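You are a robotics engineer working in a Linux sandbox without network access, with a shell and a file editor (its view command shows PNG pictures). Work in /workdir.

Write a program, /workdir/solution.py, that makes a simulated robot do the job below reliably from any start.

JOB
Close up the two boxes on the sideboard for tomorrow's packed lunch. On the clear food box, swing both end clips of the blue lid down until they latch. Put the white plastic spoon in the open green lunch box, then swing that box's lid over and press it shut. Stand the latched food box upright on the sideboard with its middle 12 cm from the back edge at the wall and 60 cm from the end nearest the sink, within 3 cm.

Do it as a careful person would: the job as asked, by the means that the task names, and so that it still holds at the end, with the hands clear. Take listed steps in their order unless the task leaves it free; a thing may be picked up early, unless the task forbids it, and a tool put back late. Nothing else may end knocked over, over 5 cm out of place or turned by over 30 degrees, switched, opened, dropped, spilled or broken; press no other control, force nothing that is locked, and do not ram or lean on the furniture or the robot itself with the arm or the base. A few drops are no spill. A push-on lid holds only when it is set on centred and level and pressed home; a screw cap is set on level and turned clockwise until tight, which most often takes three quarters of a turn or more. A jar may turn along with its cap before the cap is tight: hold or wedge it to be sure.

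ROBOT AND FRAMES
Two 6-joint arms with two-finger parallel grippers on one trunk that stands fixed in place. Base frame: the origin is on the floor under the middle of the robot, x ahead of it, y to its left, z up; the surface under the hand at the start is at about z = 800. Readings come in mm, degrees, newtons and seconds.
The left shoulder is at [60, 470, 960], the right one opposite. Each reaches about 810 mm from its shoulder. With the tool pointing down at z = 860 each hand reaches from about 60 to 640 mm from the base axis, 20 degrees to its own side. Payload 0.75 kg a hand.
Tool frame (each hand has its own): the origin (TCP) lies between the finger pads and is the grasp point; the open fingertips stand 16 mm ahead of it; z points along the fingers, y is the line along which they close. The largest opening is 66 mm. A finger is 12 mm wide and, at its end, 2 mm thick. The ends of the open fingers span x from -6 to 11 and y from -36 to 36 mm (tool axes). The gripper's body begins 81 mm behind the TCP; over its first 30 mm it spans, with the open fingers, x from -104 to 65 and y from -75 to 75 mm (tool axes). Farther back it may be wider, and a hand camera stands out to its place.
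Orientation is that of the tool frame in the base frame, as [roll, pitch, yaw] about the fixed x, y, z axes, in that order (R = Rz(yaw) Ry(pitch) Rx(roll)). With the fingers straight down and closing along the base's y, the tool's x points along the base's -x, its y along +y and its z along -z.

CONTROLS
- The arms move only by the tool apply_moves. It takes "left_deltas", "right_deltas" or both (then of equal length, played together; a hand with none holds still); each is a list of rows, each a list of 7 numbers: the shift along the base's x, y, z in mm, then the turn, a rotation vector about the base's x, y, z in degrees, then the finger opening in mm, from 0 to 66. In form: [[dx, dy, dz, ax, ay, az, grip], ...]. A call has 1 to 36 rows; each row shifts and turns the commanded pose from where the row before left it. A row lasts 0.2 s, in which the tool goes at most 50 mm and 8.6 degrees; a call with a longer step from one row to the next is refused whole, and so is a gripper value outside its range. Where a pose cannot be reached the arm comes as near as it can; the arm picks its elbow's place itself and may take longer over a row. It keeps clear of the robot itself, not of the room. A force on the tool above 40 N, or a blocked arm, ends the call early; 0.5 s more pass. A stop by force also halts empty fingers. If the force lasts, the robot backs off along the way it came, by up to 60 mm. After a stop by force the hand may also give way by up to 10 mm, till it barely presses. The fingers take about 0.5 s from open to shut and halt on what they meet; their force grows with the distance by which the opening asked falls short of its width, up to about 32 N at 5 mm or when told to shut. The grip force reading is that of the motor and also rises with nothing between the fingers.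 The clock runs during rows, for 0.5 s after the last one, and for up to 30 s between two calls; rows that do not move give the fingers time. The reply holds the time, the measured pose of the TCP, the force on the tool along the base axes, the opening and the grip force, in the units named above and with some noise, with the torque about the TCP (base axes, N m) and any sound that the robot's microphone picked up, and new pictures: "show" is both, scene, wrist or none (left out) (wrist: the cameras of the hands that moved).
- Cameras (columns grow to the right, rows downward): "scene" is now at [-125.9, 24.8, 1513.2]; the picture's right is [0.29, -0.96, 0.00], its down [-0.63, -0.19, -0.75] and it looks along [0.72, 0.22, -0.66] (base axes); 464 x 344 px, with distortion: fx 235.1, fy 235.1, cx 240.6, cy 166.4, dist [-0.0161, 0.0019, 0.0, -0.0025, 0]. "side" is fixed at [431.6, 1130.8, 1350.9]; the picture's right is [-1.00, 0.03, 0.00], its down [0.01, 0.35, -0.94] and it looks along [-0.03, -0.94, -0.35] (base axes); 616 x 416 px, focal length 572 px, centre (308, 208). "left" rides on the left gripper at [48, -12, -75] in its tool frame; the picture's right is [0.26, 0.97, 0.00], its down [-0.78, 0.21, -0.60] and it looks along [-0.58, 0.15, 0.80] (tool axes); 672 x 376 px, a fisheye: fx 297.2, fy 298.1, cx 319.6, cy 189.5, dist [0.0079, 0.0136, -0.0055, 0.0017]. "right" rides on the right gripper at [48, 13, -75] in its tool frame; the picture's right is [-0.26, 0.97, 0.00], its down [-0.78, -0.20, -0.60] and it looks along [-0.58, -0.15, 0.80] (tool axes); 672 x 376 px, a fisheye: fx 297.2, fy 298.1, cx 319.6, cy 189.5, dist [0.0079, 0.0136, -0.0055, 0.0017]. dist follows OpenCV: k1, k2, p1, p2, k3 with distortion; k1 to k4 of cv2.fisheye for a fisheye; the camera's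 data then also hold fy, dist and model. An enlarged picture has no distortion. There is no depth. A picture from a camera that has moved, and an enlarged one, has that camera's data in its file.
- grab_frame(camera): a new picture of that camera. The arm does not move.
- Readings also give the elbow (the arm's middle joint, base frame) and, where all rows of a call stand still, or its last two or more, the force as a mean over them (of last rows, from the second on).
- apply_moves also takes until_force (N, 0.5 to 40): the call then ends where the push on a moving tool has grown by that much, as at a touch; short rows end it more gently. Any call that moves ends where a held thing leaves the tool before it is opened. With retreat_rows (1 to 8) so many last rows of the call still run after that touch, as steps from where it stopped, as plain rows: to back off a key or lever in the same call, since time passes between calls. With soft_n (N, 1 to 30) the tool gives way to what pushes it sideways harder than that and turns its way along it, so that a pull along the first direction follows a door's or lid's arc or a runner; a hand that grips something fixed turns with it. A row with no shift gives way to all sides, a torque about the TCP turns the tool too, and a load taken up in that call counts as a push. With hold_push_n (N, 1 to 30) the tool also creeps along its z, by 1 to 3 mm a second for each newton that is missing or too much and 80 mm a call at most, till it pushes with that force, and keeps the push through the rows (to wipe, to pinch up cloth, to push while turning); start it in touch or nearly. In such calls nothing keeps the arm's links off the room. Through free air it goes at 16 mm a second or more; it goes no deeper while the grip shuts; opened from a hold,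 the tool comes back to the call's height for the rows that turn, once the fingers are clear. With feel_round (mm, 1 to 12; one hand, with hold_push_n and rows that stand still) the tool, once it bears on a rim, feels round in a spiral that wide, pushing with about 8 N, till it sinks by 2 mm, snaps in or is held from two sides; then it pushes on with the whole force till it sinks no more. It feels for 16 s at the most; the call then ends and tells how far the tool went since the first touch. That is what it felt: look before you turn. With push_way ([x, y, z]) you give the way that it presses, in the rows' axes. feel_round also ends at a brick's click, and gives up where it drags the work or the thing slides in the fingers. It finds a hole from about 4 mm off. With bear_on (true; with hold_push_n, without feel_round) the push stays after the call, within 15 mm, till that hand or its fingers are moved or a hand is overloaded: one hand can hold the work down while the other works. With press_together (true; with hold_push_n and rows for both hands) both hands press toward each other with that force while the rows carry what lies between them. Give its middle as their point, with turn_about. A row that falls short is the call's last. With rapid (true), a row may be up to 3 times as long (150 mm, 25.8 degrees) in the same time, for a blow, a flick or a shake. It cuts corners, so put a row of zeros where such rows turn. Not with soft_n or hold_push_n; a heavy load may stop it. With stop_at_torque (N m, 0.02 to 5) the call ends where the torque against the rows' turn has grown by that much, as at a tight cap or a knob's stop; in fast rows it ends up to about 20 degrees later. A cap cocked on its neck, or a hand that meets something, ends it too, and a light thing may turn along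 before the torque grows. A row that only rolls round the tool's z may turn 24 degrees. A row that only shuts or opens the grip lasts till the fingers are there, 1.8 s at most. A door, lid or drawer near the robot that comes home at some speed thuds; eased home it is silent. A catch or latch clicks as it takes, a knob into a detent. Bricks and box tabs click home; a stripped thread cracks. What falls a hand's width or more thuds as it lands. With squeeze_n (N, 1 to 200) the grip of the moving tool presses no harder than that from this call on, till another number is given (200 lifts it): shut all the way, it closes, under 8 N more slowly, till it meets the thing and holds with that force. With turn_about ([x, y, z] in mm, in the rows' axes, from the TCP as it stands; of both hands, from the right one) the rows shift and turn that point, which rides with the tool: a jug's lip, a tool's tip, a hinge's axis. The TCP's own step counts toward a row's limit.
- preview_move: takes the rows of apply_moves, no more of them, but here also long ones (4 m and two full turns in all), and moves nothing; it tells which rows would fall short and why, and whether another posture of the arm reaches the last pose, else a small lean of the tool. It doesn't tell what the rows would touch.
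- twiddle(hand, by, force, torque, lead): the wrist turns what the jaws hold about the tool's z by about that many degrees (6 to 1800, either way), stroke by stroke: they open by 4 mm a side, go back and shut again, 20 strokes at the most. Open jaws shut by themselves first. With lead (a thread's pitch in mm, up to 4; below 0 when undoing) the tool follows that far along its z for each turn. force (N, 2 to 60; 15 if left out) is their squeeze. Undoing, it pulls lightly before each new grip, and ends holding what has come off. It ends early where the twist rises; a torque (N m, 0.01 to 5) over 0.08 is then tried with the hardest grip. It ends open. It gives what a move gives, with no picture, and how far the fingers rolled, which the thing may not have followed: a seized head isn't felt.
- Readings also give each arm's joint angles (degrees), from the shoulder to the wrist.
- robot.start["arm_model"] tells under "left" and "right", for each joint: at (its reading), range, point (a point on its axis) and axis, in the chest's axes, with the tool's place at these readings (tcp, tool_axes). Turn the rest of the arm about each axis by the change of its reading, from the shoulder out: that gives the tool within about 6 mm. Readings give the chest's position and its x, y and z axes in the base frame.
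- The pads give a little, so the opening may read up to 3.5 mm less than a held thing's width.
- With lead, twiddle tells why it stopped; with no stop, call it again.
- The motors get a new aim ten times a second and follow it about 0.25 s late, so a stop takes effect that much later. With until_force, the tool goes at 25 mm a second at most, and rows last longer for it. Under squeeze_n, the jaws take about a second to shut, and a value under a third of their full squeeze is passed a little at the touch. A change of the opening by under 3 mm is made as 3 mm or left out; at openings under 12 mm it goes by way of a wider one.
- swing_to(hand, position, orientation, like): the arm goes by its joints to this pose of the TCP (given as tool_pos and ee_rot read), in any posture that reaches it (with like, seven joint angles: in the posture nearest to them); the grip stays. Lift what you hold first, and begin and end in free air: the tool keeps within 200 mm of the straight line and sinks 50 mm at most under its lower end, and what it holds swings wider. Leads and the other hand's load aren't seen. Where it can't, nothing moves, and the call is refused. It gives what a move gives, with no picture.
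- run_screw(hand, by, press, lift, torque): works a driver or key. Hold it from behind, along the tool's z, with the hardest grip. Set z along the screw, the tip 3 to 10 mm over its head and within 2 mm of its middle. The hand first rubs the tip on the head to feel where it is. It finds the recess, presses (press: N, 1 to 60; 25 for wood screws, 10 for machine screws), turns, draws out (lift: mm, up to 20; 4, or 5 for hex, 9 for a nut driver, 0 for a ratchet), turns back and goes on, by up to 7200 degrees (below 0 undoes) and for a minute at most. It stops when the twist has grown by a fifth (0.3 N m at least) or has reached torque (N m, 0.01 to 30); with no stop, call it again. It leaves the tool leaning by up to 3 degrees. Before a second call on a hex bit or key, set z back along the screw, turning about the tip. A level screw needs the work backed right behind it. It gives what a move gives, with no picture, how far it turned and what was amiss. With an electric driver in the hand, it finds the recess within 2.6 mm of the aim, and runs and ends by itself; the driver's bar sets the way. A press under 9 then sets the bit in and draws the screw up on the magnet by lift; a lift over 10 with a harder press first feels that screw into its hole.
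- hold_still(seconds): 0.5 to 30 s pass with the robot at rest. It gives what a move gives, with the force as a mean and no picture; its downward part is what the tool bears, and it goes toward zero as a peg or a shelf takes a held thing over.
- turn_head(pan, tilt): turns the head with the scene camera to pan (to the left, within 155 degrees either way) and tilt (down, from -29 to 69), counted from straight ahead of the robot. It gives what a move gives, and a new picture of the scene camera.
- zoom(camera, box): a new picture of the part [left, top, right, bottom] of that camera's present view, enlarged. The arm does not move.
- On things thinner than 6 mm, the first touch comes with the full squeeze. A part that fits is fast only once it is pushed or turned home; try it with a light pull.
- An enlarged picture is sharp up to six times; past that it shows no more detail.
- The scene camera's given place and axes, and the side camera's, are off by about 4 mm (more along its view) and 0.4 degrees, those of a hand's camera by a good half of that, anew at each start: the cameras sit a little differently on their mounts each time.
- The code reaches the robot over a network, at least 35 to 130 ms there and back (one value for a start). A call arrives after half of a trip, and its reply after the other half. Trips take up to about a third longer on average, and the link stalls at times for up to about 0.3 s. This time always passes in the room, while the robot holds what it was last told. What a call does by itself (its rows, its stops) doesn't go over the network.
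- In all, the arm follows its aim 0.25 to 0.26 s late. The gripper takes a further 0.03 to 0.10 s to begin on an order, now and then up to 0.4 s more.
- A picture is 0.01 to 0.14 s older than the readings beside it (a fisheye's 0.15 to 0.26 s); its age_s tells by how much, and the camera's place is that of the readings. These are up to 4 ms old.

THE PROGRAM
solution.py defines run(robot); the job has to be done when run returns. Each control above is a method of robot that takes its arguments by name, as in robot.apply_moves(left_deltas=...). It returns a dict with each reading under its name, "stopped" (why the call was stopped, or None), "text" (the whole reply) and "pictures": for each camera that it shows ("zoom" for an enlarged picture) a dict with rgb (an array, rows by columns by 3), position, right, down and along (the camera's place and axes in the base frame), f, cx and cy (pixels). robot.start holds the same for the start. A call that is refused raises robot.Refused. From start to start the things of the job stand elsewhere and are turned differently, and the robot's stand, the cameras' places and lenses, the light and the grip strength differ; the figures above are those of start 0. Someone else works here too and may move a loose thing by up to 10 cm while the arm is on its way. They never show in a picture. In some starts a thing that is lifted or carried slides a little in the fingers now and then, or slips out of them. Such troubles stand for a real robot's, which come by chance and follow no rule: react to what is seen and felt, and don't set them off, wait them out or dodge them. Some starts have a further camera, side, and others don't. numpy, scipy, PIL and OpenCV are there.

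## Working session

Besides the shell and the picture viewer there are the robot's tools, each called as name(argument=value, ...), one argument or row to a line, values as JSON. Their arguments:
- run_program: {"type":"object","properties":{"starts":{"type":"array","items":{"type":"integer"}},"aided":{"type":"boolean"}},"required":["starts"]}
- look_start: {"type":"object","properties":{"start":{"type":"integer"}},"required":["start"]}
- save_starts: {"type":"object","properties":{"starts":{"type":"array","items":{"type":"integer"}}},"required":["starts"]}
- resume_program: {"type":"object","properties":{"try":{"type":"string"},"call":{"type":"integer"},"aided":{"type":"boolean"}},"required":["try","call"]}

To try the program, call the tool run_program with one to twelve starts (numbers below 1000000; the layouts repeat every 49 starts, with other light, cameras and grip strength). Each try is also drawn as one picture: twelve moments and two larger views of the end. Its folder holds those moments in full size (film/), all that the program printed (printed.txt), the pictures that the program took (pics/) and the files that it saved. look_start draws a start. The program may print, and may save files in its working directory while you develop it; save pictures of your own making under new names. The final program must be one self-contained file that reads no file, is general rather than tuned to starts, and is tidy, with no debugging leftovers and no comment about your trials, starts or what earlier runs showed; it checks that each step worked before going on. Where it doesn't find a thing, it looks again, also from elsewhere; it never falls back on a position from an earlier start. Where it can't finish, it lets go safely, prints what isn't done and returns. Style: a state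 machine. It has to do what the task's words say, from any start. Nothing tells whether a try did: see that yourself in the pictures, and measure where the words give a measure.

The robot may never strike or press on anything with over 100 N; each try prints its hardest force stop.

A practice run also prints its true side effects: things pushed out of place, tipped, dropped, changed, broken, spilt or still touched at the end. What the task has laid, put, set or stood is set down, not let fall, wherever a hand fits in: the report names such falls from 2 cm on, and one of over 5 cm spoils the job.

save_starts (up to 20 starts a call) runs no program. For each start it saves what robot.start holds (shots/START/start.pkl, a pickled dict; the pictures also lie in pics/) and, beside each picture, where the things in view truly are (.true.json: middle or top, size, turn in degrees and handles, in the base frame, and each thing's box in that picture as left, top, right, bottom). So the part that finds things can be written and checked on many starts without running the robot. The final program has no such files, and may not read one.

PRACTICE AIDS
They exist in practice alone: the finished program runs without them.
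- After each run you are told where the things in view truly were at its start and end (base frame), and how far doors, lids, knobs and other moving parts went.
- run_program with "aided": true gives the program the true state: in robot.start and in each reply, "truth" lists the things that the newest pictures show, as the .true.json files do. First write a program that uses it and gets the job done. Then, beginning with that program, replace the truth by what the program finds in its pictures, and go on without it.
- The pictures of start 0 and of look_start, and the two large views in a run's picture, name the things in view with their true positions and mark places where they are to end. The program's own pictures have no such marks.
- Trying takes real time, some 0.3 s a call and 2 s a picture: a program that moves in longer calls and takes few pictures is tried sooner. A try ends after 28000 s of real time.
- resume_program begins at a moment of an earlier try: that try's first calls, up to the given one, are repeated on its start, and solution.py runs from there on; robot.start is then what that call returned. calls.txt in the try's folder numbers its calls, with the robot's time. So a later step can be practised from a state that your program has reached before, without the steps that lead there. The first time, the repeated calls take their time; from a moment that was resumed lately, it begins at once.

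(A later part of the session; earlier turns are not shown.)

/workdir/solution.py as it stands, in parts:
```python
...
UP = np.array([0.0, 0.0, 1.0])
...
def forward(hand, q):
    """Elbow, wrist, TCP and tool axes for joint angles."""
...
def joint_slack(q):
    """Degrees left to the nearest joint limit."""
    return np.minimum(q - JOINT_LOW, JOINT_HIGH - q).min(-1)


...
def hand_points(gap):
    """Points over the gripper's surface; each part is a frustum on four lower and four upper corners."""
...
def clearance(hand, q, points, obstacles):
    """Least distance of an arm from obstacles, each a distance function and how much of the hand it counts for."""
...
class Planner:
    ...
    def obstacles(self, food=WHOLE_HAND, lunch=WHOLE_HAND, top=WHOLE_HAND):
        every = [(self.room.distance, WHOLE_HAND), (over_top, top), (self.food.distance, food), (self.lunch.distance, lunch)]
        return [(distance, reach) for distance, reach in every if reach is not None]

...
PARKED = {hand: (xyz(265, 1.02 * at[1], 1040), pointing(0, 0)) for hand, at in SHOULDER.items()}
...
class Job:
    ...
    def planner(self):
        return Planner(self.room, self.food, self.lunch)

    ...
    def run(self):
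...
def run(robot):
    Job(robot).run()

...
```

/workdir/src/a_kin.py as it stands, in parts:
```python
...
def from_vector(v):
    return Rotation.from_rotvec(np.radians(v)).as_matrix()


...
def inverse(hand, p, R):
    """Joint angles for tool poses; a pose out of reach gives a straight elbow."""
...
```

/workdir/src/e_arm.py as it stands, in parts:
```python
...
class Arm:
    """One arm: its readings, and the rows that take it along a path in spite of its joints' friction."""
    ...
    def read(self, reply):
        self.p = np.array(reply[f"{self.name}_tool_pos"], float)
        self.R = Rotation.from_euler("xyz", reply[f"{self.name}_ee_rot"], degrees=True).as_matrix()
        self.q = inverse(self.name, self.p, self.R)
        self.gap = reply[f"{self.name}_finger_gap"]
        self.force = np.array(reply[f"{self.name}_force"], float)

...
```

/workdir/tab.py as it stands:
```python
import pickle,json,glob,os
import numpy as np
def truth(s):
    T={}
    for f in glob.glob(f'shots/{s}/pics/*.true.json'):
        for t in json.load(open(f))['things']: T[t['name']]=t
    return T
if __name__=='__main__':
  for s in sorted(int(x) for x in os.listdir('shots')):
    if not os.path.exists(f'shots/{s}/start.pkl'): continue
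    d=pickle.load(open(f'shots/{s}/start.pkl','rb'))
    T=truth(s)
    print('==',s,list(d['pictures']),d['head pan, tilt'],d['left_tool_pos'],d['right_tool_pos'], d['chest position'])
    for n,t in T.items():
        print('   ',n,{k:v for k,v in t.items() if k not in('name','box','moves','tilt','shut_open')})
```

```bash
cd /workdir && cat src/c_cam.py src/d_see.py src/d_zroom.py lib.py t7.py
```

```text
# ---------------------------------------------------------------- pictures

class Camera:
    """A picture with its camera model."""

    def __init__(self, picture):
        self.rgb = np.asarray(picture["rgb"])
        self.position = np.array(picture["position"], float)
        u, _, v = np.linalg.svd(np.array([picture["right"], picture["down"], picture["along"]], float))
        self.axes = u @ v
        self.focal = np.array([picture["f"], picture.get("fy", picture["f"])], float)
        self.centre = np.array([picture["cx"], picture["cy"]], float)
        self.dist = np.array(picture.get("dist", [0.0] * 5), float)
        self.fisheye = picture.get("model") == "fisheye"

    def corrected(self, about, error):
        """This picture as taken by a hand that stands off its reading by a shift and a turn."""
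        camera, R = copy(self), from_vector(error[3:])
        camera.position, camera.axes = about + error[:3] + R @ (self.position - about), self.axes @ R.T
        return camera

    def project(self, points):
        x, y, z = np.moveaxis((points - self.position) @ self.axes.T, -1, 0)
        if self.fisheye:
            r = np.maximum(np.hypot(x, y), 1e-9)
            angle = np.arctan2(r, z)
            gain = angle * np.polyval([*self.dist[3::-1], 1], np.minimum(angle, 1.4) ** 2) / r
            u, v = x * gain, y * gain
        else:
            k1, k2, p1, p2, k3 = self.dist
            a, b = np.clip(x / np.maximum(z, 1), -3, 3), np.clip(y / np.maximum(z, 1), -3, 3)
            r2 = np.minimum(a * a + b * b, 2.5)
            gain = 1 + r2 * (k1 + r2 * (k2 + r2 * k3))
            u = a * gain + 2 * p1 * a * b + p2 * (r2 + 2 * a * a)
            v = b * gain + 2 * p2 * a * b + p1 * (r2 + 2 * b * b)
        return np.stack([u, v], -1) * self.focal + self.centre

    def on_plane(self, pixels, height):
        """Where the rays through some pixels meet a level plane."""
        flat = ((np.asarray(pixels, float) - self.centre) / self.focal).reshape(-1, 1, 2)
        undistort = cv2.fisheye.undistortPoints if self.fisheye else cv2.undistortPoints
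        rays = xyz(*undistort(flat, np.eye(3), self.dist).reshape(-1, 2).T, 1) @ self.axes
        return self.position + rays * ((height - self.position[2]) / np.minimum(rays[:, 2:], -1e-3))

    def sample(self, image, points):
        pixels = self.project(points)
        return map_coordinates(image, [pixels[..., 1] - 0.5, pixels[..., 0] - 0.5], order=1)


def smooth(rgb):
    return cv2.GaussianBlur(rgb.astype(np.float32), (0, 0), 0.8)


def grown(mask, pixels):
    return cv2.dilate(mask.astype(np.uint8), np.ones((2 * pixels + 1,) * 2, np.uint8)) > 0


def colour_mask(rgb, channel):
    image = smooth(rgb)
    return (image[..., channel] - np.delete(image, channel, 2).max(2)) / (image[..., channel] + 8) > 0.15


def white_mask(rgb):
    """What is much whiter than its surroundings and not broad."""
    white = smooth(rgb).min(2)
    ground = cv2.medianBlur(white.astype(np.uint8), 2 * (rgb.shape[1] // 8) + 1).astype(np.float32)
    peak = cv2.dilate(white, np.ones((7, 7), np.uint8))
    return (white > 1.45 * ground + 12) & (white > 0.5 * (ground + peak))


def patches(mask, least):
    count, labels, stats, _ = cv2.connectedComponentsWithStats(mask.astype(np.uint8))
    return [labels == k for k in range(1, count) if stats[k, cv2.CC_STAT_AREA] >= least]


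def outline(parts, eye):
    """The edge of a union of convex parts seen from an eye, as weights on their stacked corners."""
    corners = np.vstack(parts)
    ahead = unit(corners.mean(0) - eye)
    side = unit(np.cross(ahead, [0.3, 0.2, 1]))
    seen = (corners - eye) @ np.array([side, np.cross(ahead, side), ahead]).T
    flat = (1000 * seen[:, :2] / np.maximum(seen[:, 2:], 1)).astype(np.float32)
    firsts = np.cumsum([0] + [len(part) for part in parts])
    hulls = [a + cv2.convexHull(flat[a:b], returnPoints=False).ravel() for a, b in zip(firsts, firsts[1:])]
    single, loops, bare = np.eye(len(corners)), [], []
    for hull in hulls:
        loops.append(np.vstack([np.linspace(single[i], single[j], int(np.linalg.norm(corners[i] - corners[j]) / 4) + 1,
                                            endpoint=False) for i, j in zip(hull, np.roll(hull, -1))]))
        at = loops[-1] @ corners - eye
        at = 1000 * at @ np.array([side, np.cross(ahead, side)]).T / np.maximum(at @ ahead, 1)[:, None]
        free = np.ones(len(at), bool)
        for other in hulls:
            if other is not hull and len(other) > 2:
                edges = unit(flat[np.roll(other, -1)] - flat[other] + 1e-6)
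                offsets = at[:, None] - flat[other]
                free &= (edges[:, 0] * offsets[..., 1] - edges[:, 1] * offsets[..., 0]).min(1) < 0.3
        bare.append(loops[-1][free])
    return np.vstack(bare)


def silhouette(parts, camera):
    image = np.zeros(camera.rgb.shape[:2], np.uint8)
    for part in parts:
        if camera.fisheye:
            part = np.linspace(part[:, None], part[None], 5).reshape(-1, 3)
        part = part[(part - camera.position) @ camera.axes[2] > 4]
        if len(part) > 2:
            hull = cv2.convexHull(np.round(8 * (camera.project(part) - 0.5)).astype(np.int32))
            cv2.fillConvexPoly(image, hull, 1, shift=3)
    return image > 0


class Sight:
    """A thing's colour mask in one picture, less what stands in front of it, for fitting an outline."""

    def __init__(self, camera, mask, blockers=()):
        self.camera = camera
        self.hidden = grown(silhouette(blockers, camera), 9)
        self.hidden[:3] = self.hidden[-3:] = self.hidden[:, :3] = self.hidden[:, -3:] = True
        if camera.fisheye:
            rows, columns = np.indices(mask.shape)
            self.hidden |= np.hypot(columns - camera.centre[0], rows - camera.centre[1]) > 1.06 * camera.focal[0]
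        self.mask = binary_fill_holes(mask)
        edge = self.mask & grown(~self.mask, 1) & ~self.hidden
        depth = cv2.distanceTransform((~edge).astype(np.uint8), cv2.DIST_L2, 5).astype(float)
        self.distance = np.clip(np.where(self.mask, -depth, depth) - 0.5, -200, 200)

    def visible(self, points):
        return self.camera.sample((~self.hidden).astype(np.float32), points) > 0.99

    def match(self, parts):
        """Overlap of a model with the mask, from 0 to 1, and the share of the model that is in view."""
        model = silhouette(parts, self.camera)
        shown = model & ~self.hidden
        near = grown(model, int(0.12 * np.sqrt(model.sum())) + 2) & self.mask & ~self.hidden
        edge = outline(parts, self.camera.position) @ np.vstack(parts)
        return (shown & near).sum() / max((shown | near).sum(), 1), self.visible(edge).mean()

    def fit(self, model, start, spread):
        """The values near start, within about their spread, for which model(values) best fits the mask."""
        values = np.array(start, float)
        for scale in (20, 10, 5, 2.5, 1.5, 1.5):
            parts = model(values)
            weights = outline(parts, self.camera.position)
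            weights = weights[self.visible(weights @ np.vstack(parts))]

            def misfit(trial):
                pixels = self.camera.project(weights @ np.vstack(model(trial))) - 0.5
                off = map_coordinates(self.distance, pixels.T[::-1], order=1, mode="nearest")
                return np.r_[np.sign(off) * scale * np.sqrt(np.log1p((off / scale) ** 2)), 3 * (trial - start) / spread]

            steps = np.diag(np.minimum(spread, 10) / 50)
            values = least_squares(misfit, values, max_nfev=10, xtol=1e-4, ftol=1e-3, jac=lambda at: np.array(
                [(misfit(at + d) - misfit(at - d)) / (2 * d.max()) for d in steps]).T).x
        return values


def fitted(thing, sight):
    kind = type(thing)
    spread = np.array([100, 100, 60] + [30] * len(thing.angles), float)
    state = sight.fit(lambda values: kind(values).parts(), thing.state, spread)
    return kind(np.r_[state[:3], np.clip(state[3:], *kind.limits)])


def search(kind, camera, blockers=(), yaw=None):
    """Poses in which a thing may lie in a picture, the likeliest first; given a yaw, only those near it."""
    mask, found = kind.mask(camera.rgb), []
    sight = Sight(camera, mask, blockers)
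    height = TOP + np.vstack(kind([0, 0, *kind.guesses[-1]]).shape())[:, 2].mean()
    for patch in patches(mask & ~sight.hidden, 25):
        spots = camera.on_plane(np.argwhere(patch)[:, ::-1] + 0.5, height)
        middle, trials = spots.mean(0), []
        if not (150 < middle[0] < 950 and abs(middle[1]) < 750 and 90 < np.ptp(spots, axis=0).max() < 600):
            continue
        for guess in kind.guesses:
            if yaw is not None and abs(wrap(guess[0] - yaw)) > 60:
                continue
            thing = kind([*middle[:2], *guess])
            for _ in range(2):
                pixels = np.argwhere(silhouette(thing.parts(), camera) & ~sight.hidden)[:, ::-1] + 0.5
                if len(pixels):
                    thing = kind([*(thing.origin + middle - camera.on_plane(pixels, height).mean(0))[:2], *guess])
            model = silhouette(thing.parts(), camera) & ~sight.hidden
            trials.append(((model & patch).sum() / (model | patch).sum(), thing))
        trials.sort(key=lambda trial: -trial[0])
        found += [fitted(thing, sight) for overlap, thing in trials[:4] if overlap > 0.35]
    return sorted(found, key=lambda thing: -sight.match(thing.parts())[0])


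def wood_mask(camera, things):
    """Where a picture has the sideboard's reddish colour, which is sampled round the things on it."""
    image = smooth(camera.rgb)
    redness = (image[..., 0] - image[..., 1]) / (image[..., 0] + image[..., 1] + 8)
    around = xyz(*grid(range(-150, 151, 15), range(-150, 151, 15)), 0)
    samples = np.array([camera.sample(redness, thing.origin + around) for thing in things])
    wood = np.median(samples[samples != 0])
    return redness > 0.4 * wood + 0.6 * np.median(redness[redness < wood - 0.04])


def commonest(values):
    """The middle of the densest 10 mm of some values, and how many lie there."""
    near = np.abs(values[:, None] - values) < 5
    best = near[near.sum(1).argmax()]
    return values[best].mean(), best.sum()


class Room(Thing):
    """The sideboard, framed at the corner of its back edge (x = 0) and its sink end (y = 0)."""

    DEPTH, CELL = 420, 10.0
    MAP_CORNER = np.array([-DEPTH, -1100.0, 0])
    clutter = None

    @classmethod
    def find(cls, camera, things, blockers):
        xs, ys = np.arange(150, 1100, 2.0), np.arange(-500, 900, 2.0)
        plane = xyz(xs[:, None], ys, TOP)
        wood = (camera.sample(wood_mask(camera, things).astype(float), plane) > 0.5).astype(np.uint8)
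        wood = max(patches(cv2.morphologyEx(wood, cv2.MORPH_OPEN, np.ones((7, 7), np.uint8)), 1), key=np.sum, default=None)
        if wood is None:
            return None
        covered = grown(silhouette([*blockers, *(part for thing in things for part in thing.parts())], camera), 3)
        free = camera.sample((~covered).astype(float), plane) > 0.5
        back = np.array([plane[np.flatnonzero(line)[-1], j] for j, line in enumerate(wood.T)
                         if line.any() and free[np.flatnonzero(line)[-1], j]])[::3]
        end = np.array([plane[i, np.flatnonzero(line)[-1]] for i, line in enumerate(wood)
                        if line.any() and free[i, np.flatnonzero(line)[-1]]])
        if min(len(back), len(end)) < 40:
            return None
        yaw = max(np.arange(-20, 20.1, 0.5), key=lambda a: commonest(back @ turn(2, a)[:, 0])[1])
        depth = back @ turn(2, yaw)[:, 0]
        back = back[np.abs(depth - commonest(depth)[0]) < 7]
        R = turn(2, -np.degrees(np.arctan(np.polyfit(back[:, 1], back[:, 0], 1)[0])))
        x = (back @ R[:, 0]).mean()
        end = end[np.abs(end @ R[:, 0] - x + 200) < 180]
        if len(back) < 30 or len(end) < 30:
            return None
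        y, count = commonest(end @ R[:, 1])
        return cls([*(R @ [x, y, 0])[:2], to_vector(R)[2]]) if count >= 25 else None

    def map_clutter(self, camera, things, blockers):
        """What is neither wood, nor smooth wall, nor a thing of the job is taken to stand on the top."""
        light = np.log(cv2.GaussianBlur(camera.rgb.astype(np.float32), (0, 0), 1.2).mean(2) + 15)
        even = np.hypot(*np.gradient(light)) < 0.016
        labels = cv2.connectedComponents(even.astype(np.uint8), connectivity=4)[1]
        pixels = camera.project(self.world(xyz(0, *grid(range(-1000, 0, 40), (260, 300))))).astype(int)
        pixels = np.clip(pixels, 0, np.array(labels.shape[::-1]) - 1)
        wall = even & np.isin(labels, labels[pixels[:, 1], pixels[:, 0]])
        known = [np.vstack([part, part * [1, 1, 0] + TOP * UP]) for thing in things for part in thing.parts()]
        solid = ~(wood_mask(camera, things) | grown(wall, 2) | grown(silhouette([*known, *blockers], camera), 3))
        solid = cv2.morphologyEx(solid.astype(np.uint8), cv2.MORPH_OPEN, np.ones((5, 5), np.uint8)).astype(float)
        cells = self.MAP_CORNER + self.CELL * np.moveaxis(np.indices((43, 116, 32)), 0, -1)
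        column = np.cumprod(camera.sample(solid, self.world(cells)) > 0.5, axis=2) > 0
        on_top = (cells[..., 0] > 20 - self.DEPTH) & (cells[..., 0] < -20) & (cells[..., 1] < -20)
        lowered = np.roll(column & (cells[..., 2] >= 60), -6, axis=2)       # a thing's far side shows above its near one
        filled = on_top & (lowered | column[..., 2:3] & (cells[..., 2] <= 50)) & (cells[..., 2] <= 180)
        filled[0, 0, 0] = True
        self.clutter = self.CELL * distance_transform_edt(~filled) - 20

    def goal(self):
        return self.world([-FROM_WALL, -FROM_SINK_END, 0])

    def distance(self, points):
        """To the wall, the cupboard over the sideboard, its handles and the other things on the top."""
        local = self.local(points)
        fixed = np.minimum.reduce([-local[..., 0], slab_distance(local + [0, 700, 0], 340, 405, 1, 452, 2000),
                                   slab_distance(local + [0, 700, 0], 385, 60, 1, 480, 2000)])
        cells = (local - self.MAP_CORNER) / self.CELL
        inside = np.clip(cells, 0, np.array(self.clutter.shape) - 1)
        other = map_coordinates(self.clutter, np.moveaxis(inside, -1, 0), order=1)
        return np.minimum(fixed, other + self.CELL * np.linalg.norm(cells - inside, axis=-1))

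import glob,pickle,time,sys
for f in sorted(glob.glob('/workdir/src/[a-y]_*.py')): exec(compile(open(f).read(),f,'exec'))
from mont import mont
np.set_printoptions(suppress=True,precision=1,linewidth=200)
def truth_of(r):
    return {t['name']:t for t in r.get('truth',[]) if not(t['name']=='lid' and t['size'][0]<100)}
def things_of(T):
    f,l,s=T['food box'],T['lunch box'],T['plastic spoon']
    return FoodBox([*f['centre'][:2],f['yaw'],T['left food box clip']['now'],T['right food box clip']['now']]),LunchBox([*l['centre'][:2],l['yaw'],T['lunch box lid']['now']]),Spoon([*s['centre'][:2],s['yaw']])
def drawn(C,parts,mask=None,k=1):
    im=C.rgb[:,:,::-1].copy()
    if mask is not None: im[mask&grown(~mask,1)]=(0,255,255)
    for u in C.project(outline(parts,C.position)@np.vstack(parts)): cv2.circle(im,(int(u[0]),int(u[1])),1,(0,0,255),-1)
    return im
from lib import *
from tab import truth
import os
def world(s):
    T=truth(s); T.setdefault('left food box clip',{'now':100}); T.setdefault('right food box clip',{'now':100})
    F,L,S=things_of(T); R=Room([*(F.origin[:2]+[247,620]),0])
    cells=R.MAP_CORNER+R.CELL*np.moveaxis(np.indices((43,116,32)),0,-1)
    f=((abs(cells[...,0]+75)<60)&(abs(cells[...,1]+80)<60)&(cells[...,2]<=75))|((abs(cells[...,0]+75)<60)&(abs(cells[...,1]+860)<70)&(cells[...,2]<=180))
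    R.clutter=10*distance_transform_edt(~f)-20
    return R,F,L,S
def d(P,k=0):
    if not P: return '   --------      '
    R=P.poses[k][1]; return '%s%3.0f c%2.0f(%4.0f,%2.0f)'%(P.hand[0],P.score,P.clearance,azimuth(R[:,2]),np.degrees(np.arccos(-R[2,2])))
if __name__=='__main__':
  for s in (list(map(int,sys.argv[1:])) or sorted(int(x) for x in os.listdir('shots') if os.path.exists(f'shots/{x}/start.pkl'))):
    R,F,L,S=world(s); P=Planner(R,F,L); t0=time.time()
    o='%2d y%4d clip %s %s'%(s,L.yaw,d(P.clip('left',1)),'')
    pk,g=P.spoon_move(S); o+=' pick '+d(pk)+' put '+d(pk and P.spoon_put(pk.hand,g))+(' %3d'%g[0] if g else '')
    push=best_of(P.lid_push(h) for h in SHOULDER); o+=' push '+d(push)
    if not push or push.score<15:
        o+=' pinch '+d(best_of(P.lid_pinch(h) for h in SHOULDER)); P.lunch=LunchBox([*L.state[:3],78]); o+=' then '+d(best_of(P.lid_push(h) for h in SHOULDER))
    P.lunch=LunchBox([*L.state[:3],2]); pass
    w=P.food_way(R.goal())
    print(o,'%.0fs'%(time.time()-t0),flush=True)
```

```bash
cd /workdir && ls runs; grep -v "zoom\|grab_frame" runs/012*/out.txt | cut -c1-220; nproc
```

```text
002_start1
004_start0
005_start0
006_start0
007_start0
008_start0
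009_start0
009_start2
009_start31
010_start14
010_start3
011_start49
011_start50
011_start53
011_start56
011_start57
011_start59
011_start62
011_start74
011_start75
011_start78
011_start85
011_start88
012_start22
== survey
#1 t4 l17 [264,481,1042] F[-2,-1,1] g66 r17 [264,-480,1042] F[1,2,8] g66 | F[450,-120,830] y90 t0 L[548,138,821] y27 t0 S[351,136,806] y-120 t0 c100.0 c100.0 LL105.0
#2 turn_head {'pan': 7, 'tilt': 45}
seen food box [ 454.8 -123.7   90.   100.    97.8] 0.99 1.00
seen lunch box [552.5 134.5  27.3 105. ] 0.98 1.00
seen spoon [354.9 134.2 240.4] 0.96 1.00
room [699.  499.6   0.1] [ 580.  -100.6  800. ]
== latch_clips
seen food box [ 454.8 -123.6   89.9  100.    97.5] 0.99 1.00
seen lunch box [552.5 134.6  27.2 105. ] 0.98 1.00
#11 t15 l25 [455,-5,906] F[-19,15,1] g0 r25 [453,-241,910] F[-14,-5,3] g0 | F[450,-120,830] y90 t0 L[548,138,821] y27 t0 S[351,136,806] y-120 t0 c100.0 c100.0 LL105.0
#12 t16 l3 [454,-8,907] F[0,0,-7] g0 r3 [454,-241,911] F[-2,0,-8] g0 | F[450,-120,830] y90 t0 L[548,138,821] y27 t0 S[351,136,806] y-120 t0 c100.0 c100.0 LL105.0
#13 t17 l3 [454,-7,914] F[19,-18,-3] g0 r3 [455,-242,914] F[-2,-1,-9] g0 | F[450,-120,830] y90 t0 L[548,138,821] y27 t0 S[351,136,806] y-120 t0 c100.0 c100.0 LL105.0
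align left food box [-0.9 -8.9 -8.8  5.6 -2.6 -1.8] 0.95 0.36 [-41.  51.  55. -38.  51.  67.]
align right food box [-0.  -5.3  1.7 -4.3 -0.8 -0.5] 0.94 0.39 [  12.   31.   93.   54.   59. -108.]
#16 t19 l4 [457,2,925] F[18,-15,-3] g0 r4 [455,-236,916] F[4,3,5] g0 | F[450,-120,830] y90 t0 L[548,138,821] y27 t0 S[351,136,806] y-120 t0 c100.0 c100.0 LL105.0
#17 t21 r3 [454,-236,912] F[-17,-2,1] g0 | F[450,-120,830] y90 t0 L[548,138,821] y27 t0 S[351,136,806] y-120 t0 c100.0 c100.0 LL105.0
align left food box [ -2.2 -10.5  -7.7   6.5  -2.6  -2.4] 0.97 0.47 [-39.  49.  60. -47.  50.  72.]
align right food box [ 3.  -4.2  2.6 -5.7 -0.1  1.8] 0.96 0.44 [  12.   32.   94.   59.   60. -113.]
#20 t23 l6 [457,0,898] F[3,-2,5] g0 r6 [452,-233,878] F[2,0,6] g0 | F[450,-120,830] y90 t0 L[548,138,821] y27 t0 S[351,136,806] y-120 t0 c76.0 c100.0 LL105.0
#21 t24 l3 [456,0,890] F[-17,14,3] g0 | F[450,-120,830] y90 t0 L[548,138,821] y27 t0 S[351,136,806] y-120 t0 c75.5 c88.6 LL105.0
#22 t26 l5 [457,0,862] F[3,-1,5] g0 r5 [450,-232,851] F[2,0,5] g0 | F[450,-121,830] y90 t0 L[548,138,821] y27 t0 S[351,136,806] y-120 t0 c24.7 c42.6 LL105.0
#23 t27 r3 [452,-232,851] F[-10,-2,4] g0 | F[450,-121,830] y90 t0 L[548,138,821] y27 t0 S[351,136,806] y-120 t0 c24.7 c42.6 LL105.0
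#24 t29 l6 [456,-12,860] F[-15,15,3] g0 r6 [452,-222,850] F[-14,-5,4] g0 | F[450,-117,834] y90 t1 L[548,138,821] y27 t0 S[351,136,806] y-120 t0 c10.7 c10.7 LL105.0
#25 t32 l12 [471,-18,855] F[-20,32,6] g0 r12 [462,-219,848] F[-13,-22,4] g0 hold_push_n=15 press_together=True | F[462,-119,830] y88 t0 L[548,138,821] y27 t0 S[351,136,806] y-120 t0 c-0.0 c-0.0 LL105.0
   ! heard: click, click
#26 t35 l11 [444,-13,920] F[-1,1,-10] g0 r11 [444,-218,912] F[-3,-1,-10] g0 | F[456,-116,830] y87 t0 L[548,138,821] y27 t0 S[351,136,806] y-120 t0 c0.0 c0.0 LL105.0
== latch_clips
#27 t41 l24 [267,478,1059] F[0,0,7] g0 r24 [267,-478,1051] F[1,1,-10] g0 | F[456,-116,830] y87 t0 L[548,138,821] y27 t0 S[351,136,806] y-120 t0 c0.0 c0.0 LL105.0
seen food box [ 461.  -119.5   87.1   21.7    3. ] 0.98 1.00
seen lunch box [552.5 134.6  27.2 105. ] 0.98 1.00
== pack_spoon
seen food box [ 460.9 -119.6   87.1   21.4    3.4] 0.98 1.00
seen lunch box [552.4 134.7  27.2 105. ] 0.98 1.00
seen spoon [354.9 134.3 240.4] 0.96 1.00
#35 t50 l24 [340,119,866] F[-10,15,0] g28 | F[456,-116,830] y87 t0 L[548,138,821] y27 t0 S[351,136,806] y-120 t0 c0.0 c0.0 LL105.0
#36 t52 l3 [345,117,867] F[0,-1,-7] g28 | F[456,-116,830] y87 t0 L[548,138,821] y27 t0 S[351,136,806] y-120 t0 c0.0 c0.0 LL105.0
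align left spoon [13.   1.   3.7 -0.  -1.1 -3.3] 0.95 0.44 [-55.  40.  75.  10.  69.  61.]
#38 t53 l3 [332,118,866] F[11,-15,-5] g28 | F[456,-116,830] y87 t0 L[548,138,821] y27 t0 S[351,136,806] y-120 t0 c0.0 c0.0 LL105.0
align left spoon [12.1 -0.4 -0.5  0.  -1.1 -3.2] 0.96 0.54 [-56.  40.  76.   8.  70.  57.]
#40 t55 l4 [338,125,833] F[1,-2,6] g28 | F[456,-116,830] y87 t0 L[548,138,821] y27 t0 S[351,136,806] y-120 t0 c0.0 c0.0 LL105.0
#41 t56 l3 [339,126,829] F[2,-3,5] g28 | F[456,-116,830] y87 t0 L[548,138,821] y27 t0 S[351,136,806] y-120 t0 c0.0 c0.0 LL105.0
#42 t57 l3 [338,125,828] F[-9,16,1] g28 | F[456,-116,830] y87 t0 L[548,138,821] y27 t0 S[351,136,806] y-120 t0 c0.0 c0.0 LL105.0
#43 t59 l5 [338,126,816] F[0,-4,10] g28 | F[456,-116,830] y87 t0 L[548,138,821] y27 t0 S[351,136,806] y-120 t0 c0.0 c0.0 LL105.0
#44 t60 l3 [337,127,816] F[4,-10,15] g8 | F[456,-116,830] y87 t0 L[548,138,821] y27 t0 S[349,137,806] y-119 t0 c0.0 c0.0 LL105.0
#45 t62 l7 [333,117,866] F[-1,2,-10] g8 | F[456,-116,830] y87 t0 L[548,138,821] y27 t0 S[345,128,856] y-119 t1 c0.0 c0.0 LL105.0
#46 t67 l17 [543,133,884] F[-25,17,-2] g8 | F[456,-116,830] y87 t0 L[548,138,821] y27 t0 S[557,134,872] y-174 t4 c0.0 c0.0 LL105.0
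align left lunch box [ 2.1  2.6  2.9  0.4 -1.2 -1.9] 0.90 0.09 [-37.  61.  34.   5.  78. 135.]
#48 t69 l3 [539,131,875] F[-4,4,2] g8 | F[456,-116,830] y87 t0 L[548,138,821] y27 t0 S[552,132,864] y-172 t5 c0.0 c0.0 LL105.0
#49 t70 l3 [542,129,884] F[24,-18,2] g8 | F[456,-116,830] y87 t0 L[548,138,821] y27 t0 S[556,131,873] y-171 t4 c0.0 c0.0 LL105.0
#50 t71 l3 [537,132,871] F[27,-20,0] g8 | F[456,-116,830] y87 t0 L[548,138,821] y27 t0 S[551,133,860] y-172 t5 c0.0 c0.0 LL105.0
align left lunch box [ 1.6  5.3  6.4  0.5 -1.8 -3. ] 0.91 0.09 [-37.  61.  36.   6.  77. 133.]
#52 t73 l5 [540,127,850] F[5,-3,6] g8 | F[456,-116,830] y87 t0 L[548,138,821] y27 t0 S[555,129,839] y-171 t4 c0.0 c0.0 LL105.0
#53 t74 l3 [541,129,841] F[-24,19,0] g8 | F[456,-116,830] y87 t0 L[548,138,821] y27 t0 S[555,131,830] y-171 t5 c0.0 c0.0 LL105.0
#54 t76 l6 [542,127,820] F[15,-12,16] g8 | F[456,-116,830] y87 t0 L[549,137,822] y27 t0 S[556,129,810] y-171 t3 c0.0 c0.0 LL105.0
#55 t78 l3 [543,128,821] F[3,-3,13] g19 | F[456,-116,830] y87 t0 L[551,132,822] y27 t0 S[557,125,810] y-171 t0 c0.0 c0.0 LL105.0
#56 t80 l8 [541,128,868] F[-1,2,-10] g20 | F[456,-116,830] y87 t0 L[551,132,822] y27 t0 S[557,125,810] y-171 t0 c0.0 c0.0 LL105.0
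align left lunch box [-1.4 13.6  9.1  0.8 -2.6 -4.5] 0.87 0.09 [-37.  64.  32.   6.  79. 132.]
== pack_spoon
== swing_lid
RETRY the left arm has no free way
2
```

```bash
cd /workdir && ls runs/012_start22 runs/012_start22/pics runs/012_start22/film; cat mont.py; cat tab.py | head -30
```

```text
runs/012_start22:
calls.txt
film
film.png
log.pkl
out.txt
pics
printed.txt
solution.py

runs/012_start22/film:
00_0s.png
01_5s.png
02_7s.png
03_21s.png
04_26s.png
05_41s.png
06_41s.png
07_50s.png
08_56s.png
09_67s.png
10_73s.png
11_80s.png

runs/012_start22/pics:
000_left.json
000_left.png
000_right.json
000_right.png
000_scene.json
000_scene.png
000_side.json
000_side.png
002_scene.json
002_scene.png
003_scene.json
003_scene.png
004_zoom.json
004_zoom.png
005_zoom.json
005_zoom.png
006_zoom.json
006_zoom.png
007_zoom.json
007_zoom.png
008_scene.json
008_scene.png
009_zoom.json
009_zoom.png
010_zoom.json
010_zoom.png
015_left.json
015_left.png
016_right.json
016_right.png
020_left.json
020_left.png
021_right.json
021_right.png
033_scene.json
033_scene.png
034_zoom.json
034_zoom.png
035_zoom.json
035_zoom.png
036_scene.json
036_scene.png
037_zoom.json
037_zoom.png
038_zoom.json
038_zoom.png
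039_zoom.json
039_zoom.png
043_left.json
043_left.png
045_left.json
045_left.png
055_left.json
055_left.png
060_left.json
060_left.png
068_left.json
068_left.png
import sys,cv2,numpy as np
def mont(ims,out,cols=3,w=620,gamma=0.7):
    o=[]
    for im in ims:
        if isinstance(im,str):
            name=im.split('/')[-1]; im=cv2.imread(im); cv2.putText(im,name,(3,14),0,0.45,(0,255,255),1)
        k=w/im.shape[1]; o.append(cv2.resize(im,None,fx=k,fy=k,interpolation=cv2.INTER_CUBIC if k>1 else cv2.INTER_AREA))
    rows=[]
    for i in range(0,len(o),cols):
        r=o[i:i+cols]; h=max(x.shape[0] for x in r); c=np.zeros((h,w*cols,3),np.uint8)
        for j,x in enumerate(r): c[:x.shape[0],j*w:j*w+min(w,x.shape[1])]=x[:,:w]
        rows.append(c)
    cv2.imwrite(out,(255*(np.vstack(rows)/255.)**gamma).astype(np.uint8))
if __name__=='__main__':
    mont(sys.argv[3:],'/workdir/pics/m.png',int(sys.argv[1]),int(sys.argv[2]))
import pickle,json,glob,os
import numpy as np
def truth(s):
    T={}
    for f in glob.glob(f'shots/{s}/pics/*.true.json'):
        for t in json.load(open(f))['things']: T[t['name']]=t
    return T
if __name__=='__main__':
  for s in sorted(int(x) for x in os.listdir('shots')):
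    if not os.path.exists(f'shots/{s}/start.pkl'): continue
    d=pickle.load(open(f'shots/{s}/start.pkl','rb'))
    T=truth(s)
    print('==',s,list(d['pictures']),d['head pan, tilt'],d['left_tool_pos'],d['right_tool_pos'], d['chest position'])
    for n,t in T.items():
        print('   ',n,{k:v for k,v in t.items() if k not in('name','box','moves','tilt','shut_open')})
```

View /workdir/start0/pics/000_scene.png

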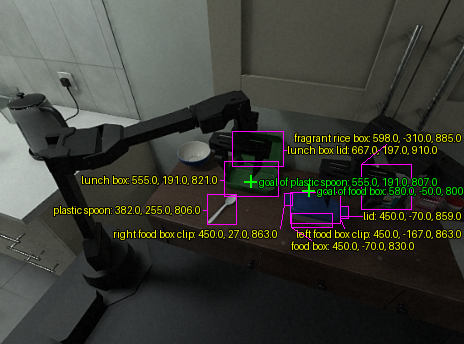

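```bash
cd /workdir && python3 mont.py 2 640 runs/012_start22/pics/036_scene.png runs/012_start22/pics/045_left.png runs/012_start22/pics/055_left.png runs/012_start22/pics/068_left.png
```

```text
(no output)
```

View /workdir/pics/m.png

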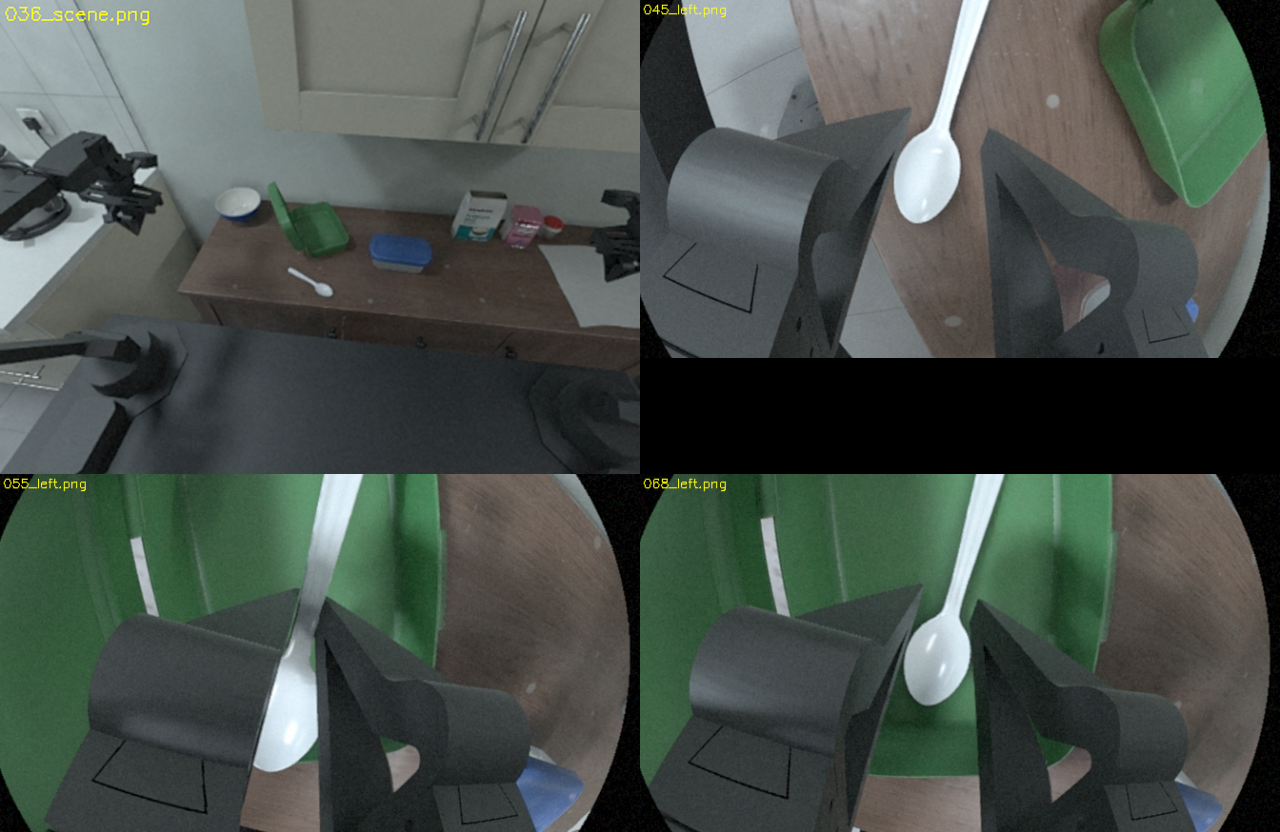

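```bash
cd /workdir && cat > t9.py <<'EOF'
from lib import *
np.set_printoptions(suppress=True,precision=2,linewidth=200)
log=pickle.load(open(sys.argv[1]+'/log.pkl','rb')); h=sys.argv[2]
A=Arm(h,log[0][1]); p,R=A.p.copy(),A.R.copy()
for n,((name,kw),r) in enumerate(log[1:],1):
    if name=='apply_moves' and h+'_deltas' in kw:
        q0=A.q; A.read(r)
        for row in kw[h+'_deltas']: p=p+row[:3]; R=from_vector(row[3:6])@R
        if 'measured one' in r['text'] or 'hold_push_n' in kw: p,R=A.p.copy(),A.R.copy()
        print(n,len(kw[h+'_deltas']),'q',A.q.round(),'moved',(A.q-q0)[:3],'lag',inverse(h,p,R)-A.q)
EOF
python3 t9.py runs/012_start22 left
```

```text
1 17 q [  4. -18. 110.  -1.  89.   4.] moved [ 63.6  -38.66  52.19] lag [-1.14  0.66  1.    0.86 -1.12 -1.02]
11 25 q [-41.  52.  55. -39.  52.  68.] moved [-44.98  70.08 -54.69] lag [-0.4  -0.23  0.27  0.53 -1.88 -0.09]
12 3 q [-42.  52.  54. -37.  52.  66.] moved [-0.55  0.01 -0.63] lag [-0.59 -2.79  0.6   0.53 -2.43 -0.01]
13 3 q [-41.  51.  55. -38.  51.  67.] moved [ 0.14 -1.08  1.07] lag [-0.22 -2.67  0.89  0.46 -2.03 -0.23]
16 4 q [-39.  49.  60. -47.  50.  72.] moved [ 2.12 -2.37  4.48] lag [-0.18 -2.58  0.96 -0.24 -1.91  0.38]
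20 6 q [-39.  51.  63. -52.  46.  78.] moved [0.09 1.87 2.89] lag [-0.23 -0.07  0.93 -0.49 -1.92  0.66]
21 3 q [-39.  52.  63. -52.  46.  78.] moved [-0.03  0.86  0.02] lag [-0.23  0.12 -0.49  0.23 -1.21  0.07]
22 5 q [-39.  54.  63. -55.  44.  83.] moved [0.13 2.87 0.38] lag [-0.37 -0.06  0.72 -0.14 -2.1   0.28]
24 6 q [-40.  56.  61. -53.  43.  80.] moved [-1.25  1.35 -2.36] lag [-0.61  0.   -0.57  0.46 -1.79 -0.54]
25 12 q [-40.  59.  56. -50.  44.  76.] moved [ 0.04  2.89 -5.04] lag [0. 0. 0. 0. 0. 0.]
26 11 q [-41.  50.  60. -50.  49.  73.] moved [-0.45 -8.88  4.3 ] lag [ 1.89 -2.66  0.73  0.96  0.45  0.54]
27 24 q [  1. -18. 107.   1.  91.   2.] moved [ 41.75 -67.93  46.68] lag [ 4.75  3.85  0.01  0.73 -2.06  3.63]
35 24 q [-55.  40.  76.   9.  70.  61.] moved [-56.    58.36 -31.01] lag [ 2.   -0.26  2.59  2.64 -3.16 -0.07]
36 3 q [-55.  40.  75.  10.  69.  61.] moved [ 0.06 -0.01 -0.3 ] lag [ 2.01 -2.29  2.58  2.7  -3.29 -0.88]
38 3 q [-56.  40.  76.   8.  70.  57.] moved [-0.78 -0.47  1.04] lag [ 1.85 -2.24  3.29  2.33 -2.88 -0.71]
40 4 q [-55.  42.  80.   9.  64.  57.] moved [1.11 2.27 3.29] lag [ 2.27  0.14  3.2   2.91 -3.62 -0.63]
41 3 q [-54.  42.  80.   9.  63.  58.] moved [0.18 0.24 0.33] lag [ 2.12  0.37  2.98  2.86 -3.19 -0.71]
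42 3 q [-55.  43.  80.   9.  63.  57.] moved [-0.25  0.36 -0.3 ] lag [ 1.86  0.16  2.24  2.72 -2.83 -0.67]
43 5 q [-55.  44.  80.   9.  62.  57.] moved [0.19 1.14 0.61] lag [ 2.13  0.57  3.04  3.06 -3.62 -1.39]
44 3 q [-55.  44.  81.   9.  61.  57.] moved [-0.02 -0.12  0.24] lag [ 2.15  0.69  2.8   2.96 -3.36 -1.11]
45 7 q [-56.  40.  76.   8.  70.  58.] moved [-0.98 -3.59 -4.64] lag [ 1.69 -2.64  2.92  2.5  -2.96 -0.49]
46 17 q [-37.  61.  34.   5.  78. 135.] moved [ 18.9   20.99 -41.84] lag [ 2.24 -2.21  6.    0.87 -7.05  0.55]
48 3 q [-37.  61.  35.   6.  78. 133.] moved [-0.68  0.22  1.19] lag [ 1.88 -2.38  6.37  1.26 -6.76 -0.25]
49 3 q [-37.  61.  34.   6.  78. 132.] moved [-0.03 -0.05 -1.38] lag [ 1.94 -4.29  6.51  0.96 -6.74 -0.03]
50 3 q [-37.  61.  36.   6.  77. 133.] moved [ 0.03 -0.    2.24] lag [ 1.99 -4.32  5.84  0.72 -6.21  0.48]
52 5 q [-37.  63.  37.   6.  74. 131.] moved [-0.06  1.69  0.95] lag [ 1.92 -1.56  5.52  1.21 -6.16 -0.12]
53 3 q [-37.  64.  36.   6.  74. 131.] moved [ 0.    1.49 -1.16] lag [ 1.91 -2.    5.37  1.33 -6.39 -0.08]
54 6 q [-37.  65.  39.   6.  70. 130.] moved [0.01 0.75 2.65] lag [ 1.89 -0.83  5.75  1.01 -6.62 -0.01]
55 3 q [-37.  65.  39.   6.  70. 130.] moved [ 0.07 -0.03  0.01] lag [ 1.83 -0.8   5.74  0.94 -6.57 -0.05]
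56 8 q [-37.  64.  32.   6.  79. 132.] moved [-0.08 -1.4  -6.52] lag [ 1.92 -5.24  6.58  0.74 -6.88  0.48]
```

```bash
cd /workdir && cat > replay.py <<'EOF'
"""Replay a run's replies through the solution.py that made it; gives G (its globals) and job at the end or at call N."""
import pickle,sys,io,contextlib,numpy as np
np.set_printoptions(suppress=True,precision=1,linewidth=200)
class Stop(BaseException): pass
def replay(run,upto=10**9,src=None):
    log=pickle.load(open(run+'/log.pkl','rb')); G={'__name__':'sol'}
    import types; m=types.ModuleType('sol'); sys.modules['sol']=m; G=m.__dict__
    exec(compile(open(src or run+'/solution.py').read(),'sol','exec'),G)
    class Fake:
        start=log[0][1]; n=0
        class Refused(Exception): pass
        def __getattr__(s,name):
            def g(**kw):
                s.n+=1
                if s.n>=len(log) or s.n>upto: raise Stop
                assert log[s.n][0][0]==name,(s.n,name,log[s.n][0][0])
                return log[s.n][1]
            return g
    job=G['Job'](Fake())
    with contextlib.redirect_stdout(io.StringIO()):
        try: job.run()
        except Stop: pass
    return G,job,log
EOF
cat > t10.py <<'EOF'
from replay import *
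G,job,log=replay('runs/012_start22'); globals().update({k:v for k,v in G.items() if k[0]!='_'})
a=job.arms['left']; P=job.planner(); pts=hand_points(a.grip); goal=inverse('left',*PARKED['left'])
print(a.q,joint_slack(a.q))
for q in np.linspace(a.q,goal,14): print(forward('left',q)[2],[clearance('left',q,pts,[o]).round() for o in P.obstacles()])
for dz in range(0,200,25):
    q=inverse('left',a.p+dz*UP,a.R); print(dz,q,[clearance('left',q,pts,[o]).round() for o in P.obstacles()])
EOF
time python3 t10.py
```

```text
[-37.4  63.7  32.1   6.   79.5 131.5] 15.082443485618498
[540.6 128.2 867.6] [np.float64(101.0), np.float64(51.0), np.float64(112.0), np.float64(23.0)]
[542.8 163.2 898. ] [np.float64(97.0), np.float64(82.0), np.float64(156.0), np.float64(1.0)]
[540.1 199.  926.4] [np.float64(89.0), np.float64(110.0), np.float64(190.0), np.float64(7.0)]
[532.4 235.  952.5] [np.float64(69.0), np.float64(136.0), np.float64(225.0), np.float64(-1.0)]
[519.9 270.4 976.1] [np.float64(63.0), np.float64(159.0), np.float64(262.0), np.float64(-1.0)]
[503.  304.6 996.8] [np.float64(74.0), np.float64(180.0), np.float64(300.0), np.float64(31.0)]
[ 481.9  337.1 1014.4] [np.float64(97.0), np.float64(198.0), np.float64(336.0), np.float64(75.0)]
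[ 457.1  367.2 1028.7] [np.float64(100.0), np.float64(212.0), np.float64(367.0), np.float64(118.0)]
[ 429.2  394.5 1039.6] [np.float64(108.0), np.float64(223.0), np.float64(398.0), np.float64(150.0)]
[ 398.8  418.6 1047. ] [np.float64(130.0), np.float64(230.0), np.float64(429.0), np.float64(173.0)]
[ 366.4  439.3 1050.7] [np.float64(159.0), np.float64(234.0), np.float64(460.0), np.float64(197.0)]
[ 332.9  456.4 1050.7] [np.float64(192.0), np.float64(234.0), np.float64(490.0), np.float64(222.0)]
[ 298.8  469.7 1047.2] [np.float64(218.0), np.float64(231.0), np.float64(509.0), np.float64(249.0)]
[ 265.   479.4 1040. ] [np.float64(237.0), np.float64(224.0), np.float64(521.0), np.float64(274.0)]
0 [-37.4  63.7  32.1   6.   79.5 131.5] [np.float64(101.0), np.float64(51.0), np.float64(112.0), np.float64(23.0)]
25 [-37.4  63.1  28.4   5.9  83.7 132. ] [np.float64(101.0), np.float64(76.0), np.float64(131.0), np.float64(25.0)]
50 [-37.4  63.3  23.3   5.9  88.6 132.5] [np.float64(101.0), np.float64(101.0), np.float64(151.0), np.float64(32.0)]
75 [-37.4  64.9  15.4   5.9  94.9 133.1] [np.float64(77.0), np.float64(126.0), np.float64(162.0), np.float64(47.0)]
100 [-37.4  70.3   0.    6.1 104.8 134.2] [np.float64(53.0), np.float64(150.0), np.float64(173.0), np.float64(66.0)]
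125 [-37.4  68.1   0.    6.1 107.  134.4] [np.float64(32.0), np.float64(172.0), np.float64(187.0), np.float64(76.0)]
150 [-37.4  66.    0.    6.2 109.1 134.7] [np.float64(11.0), np.float64(193.0), np.float64(202.0), np.float64(77.0)]
175 [-37.4  63.9   0.    6.3 111.1 134.9] [np.float64(-9.0), np.float64(212.0), np.float64(218.0), np.float64(77.0)]
real	0m15.827s
user	0m15.888s
sys	0m0.111s
```

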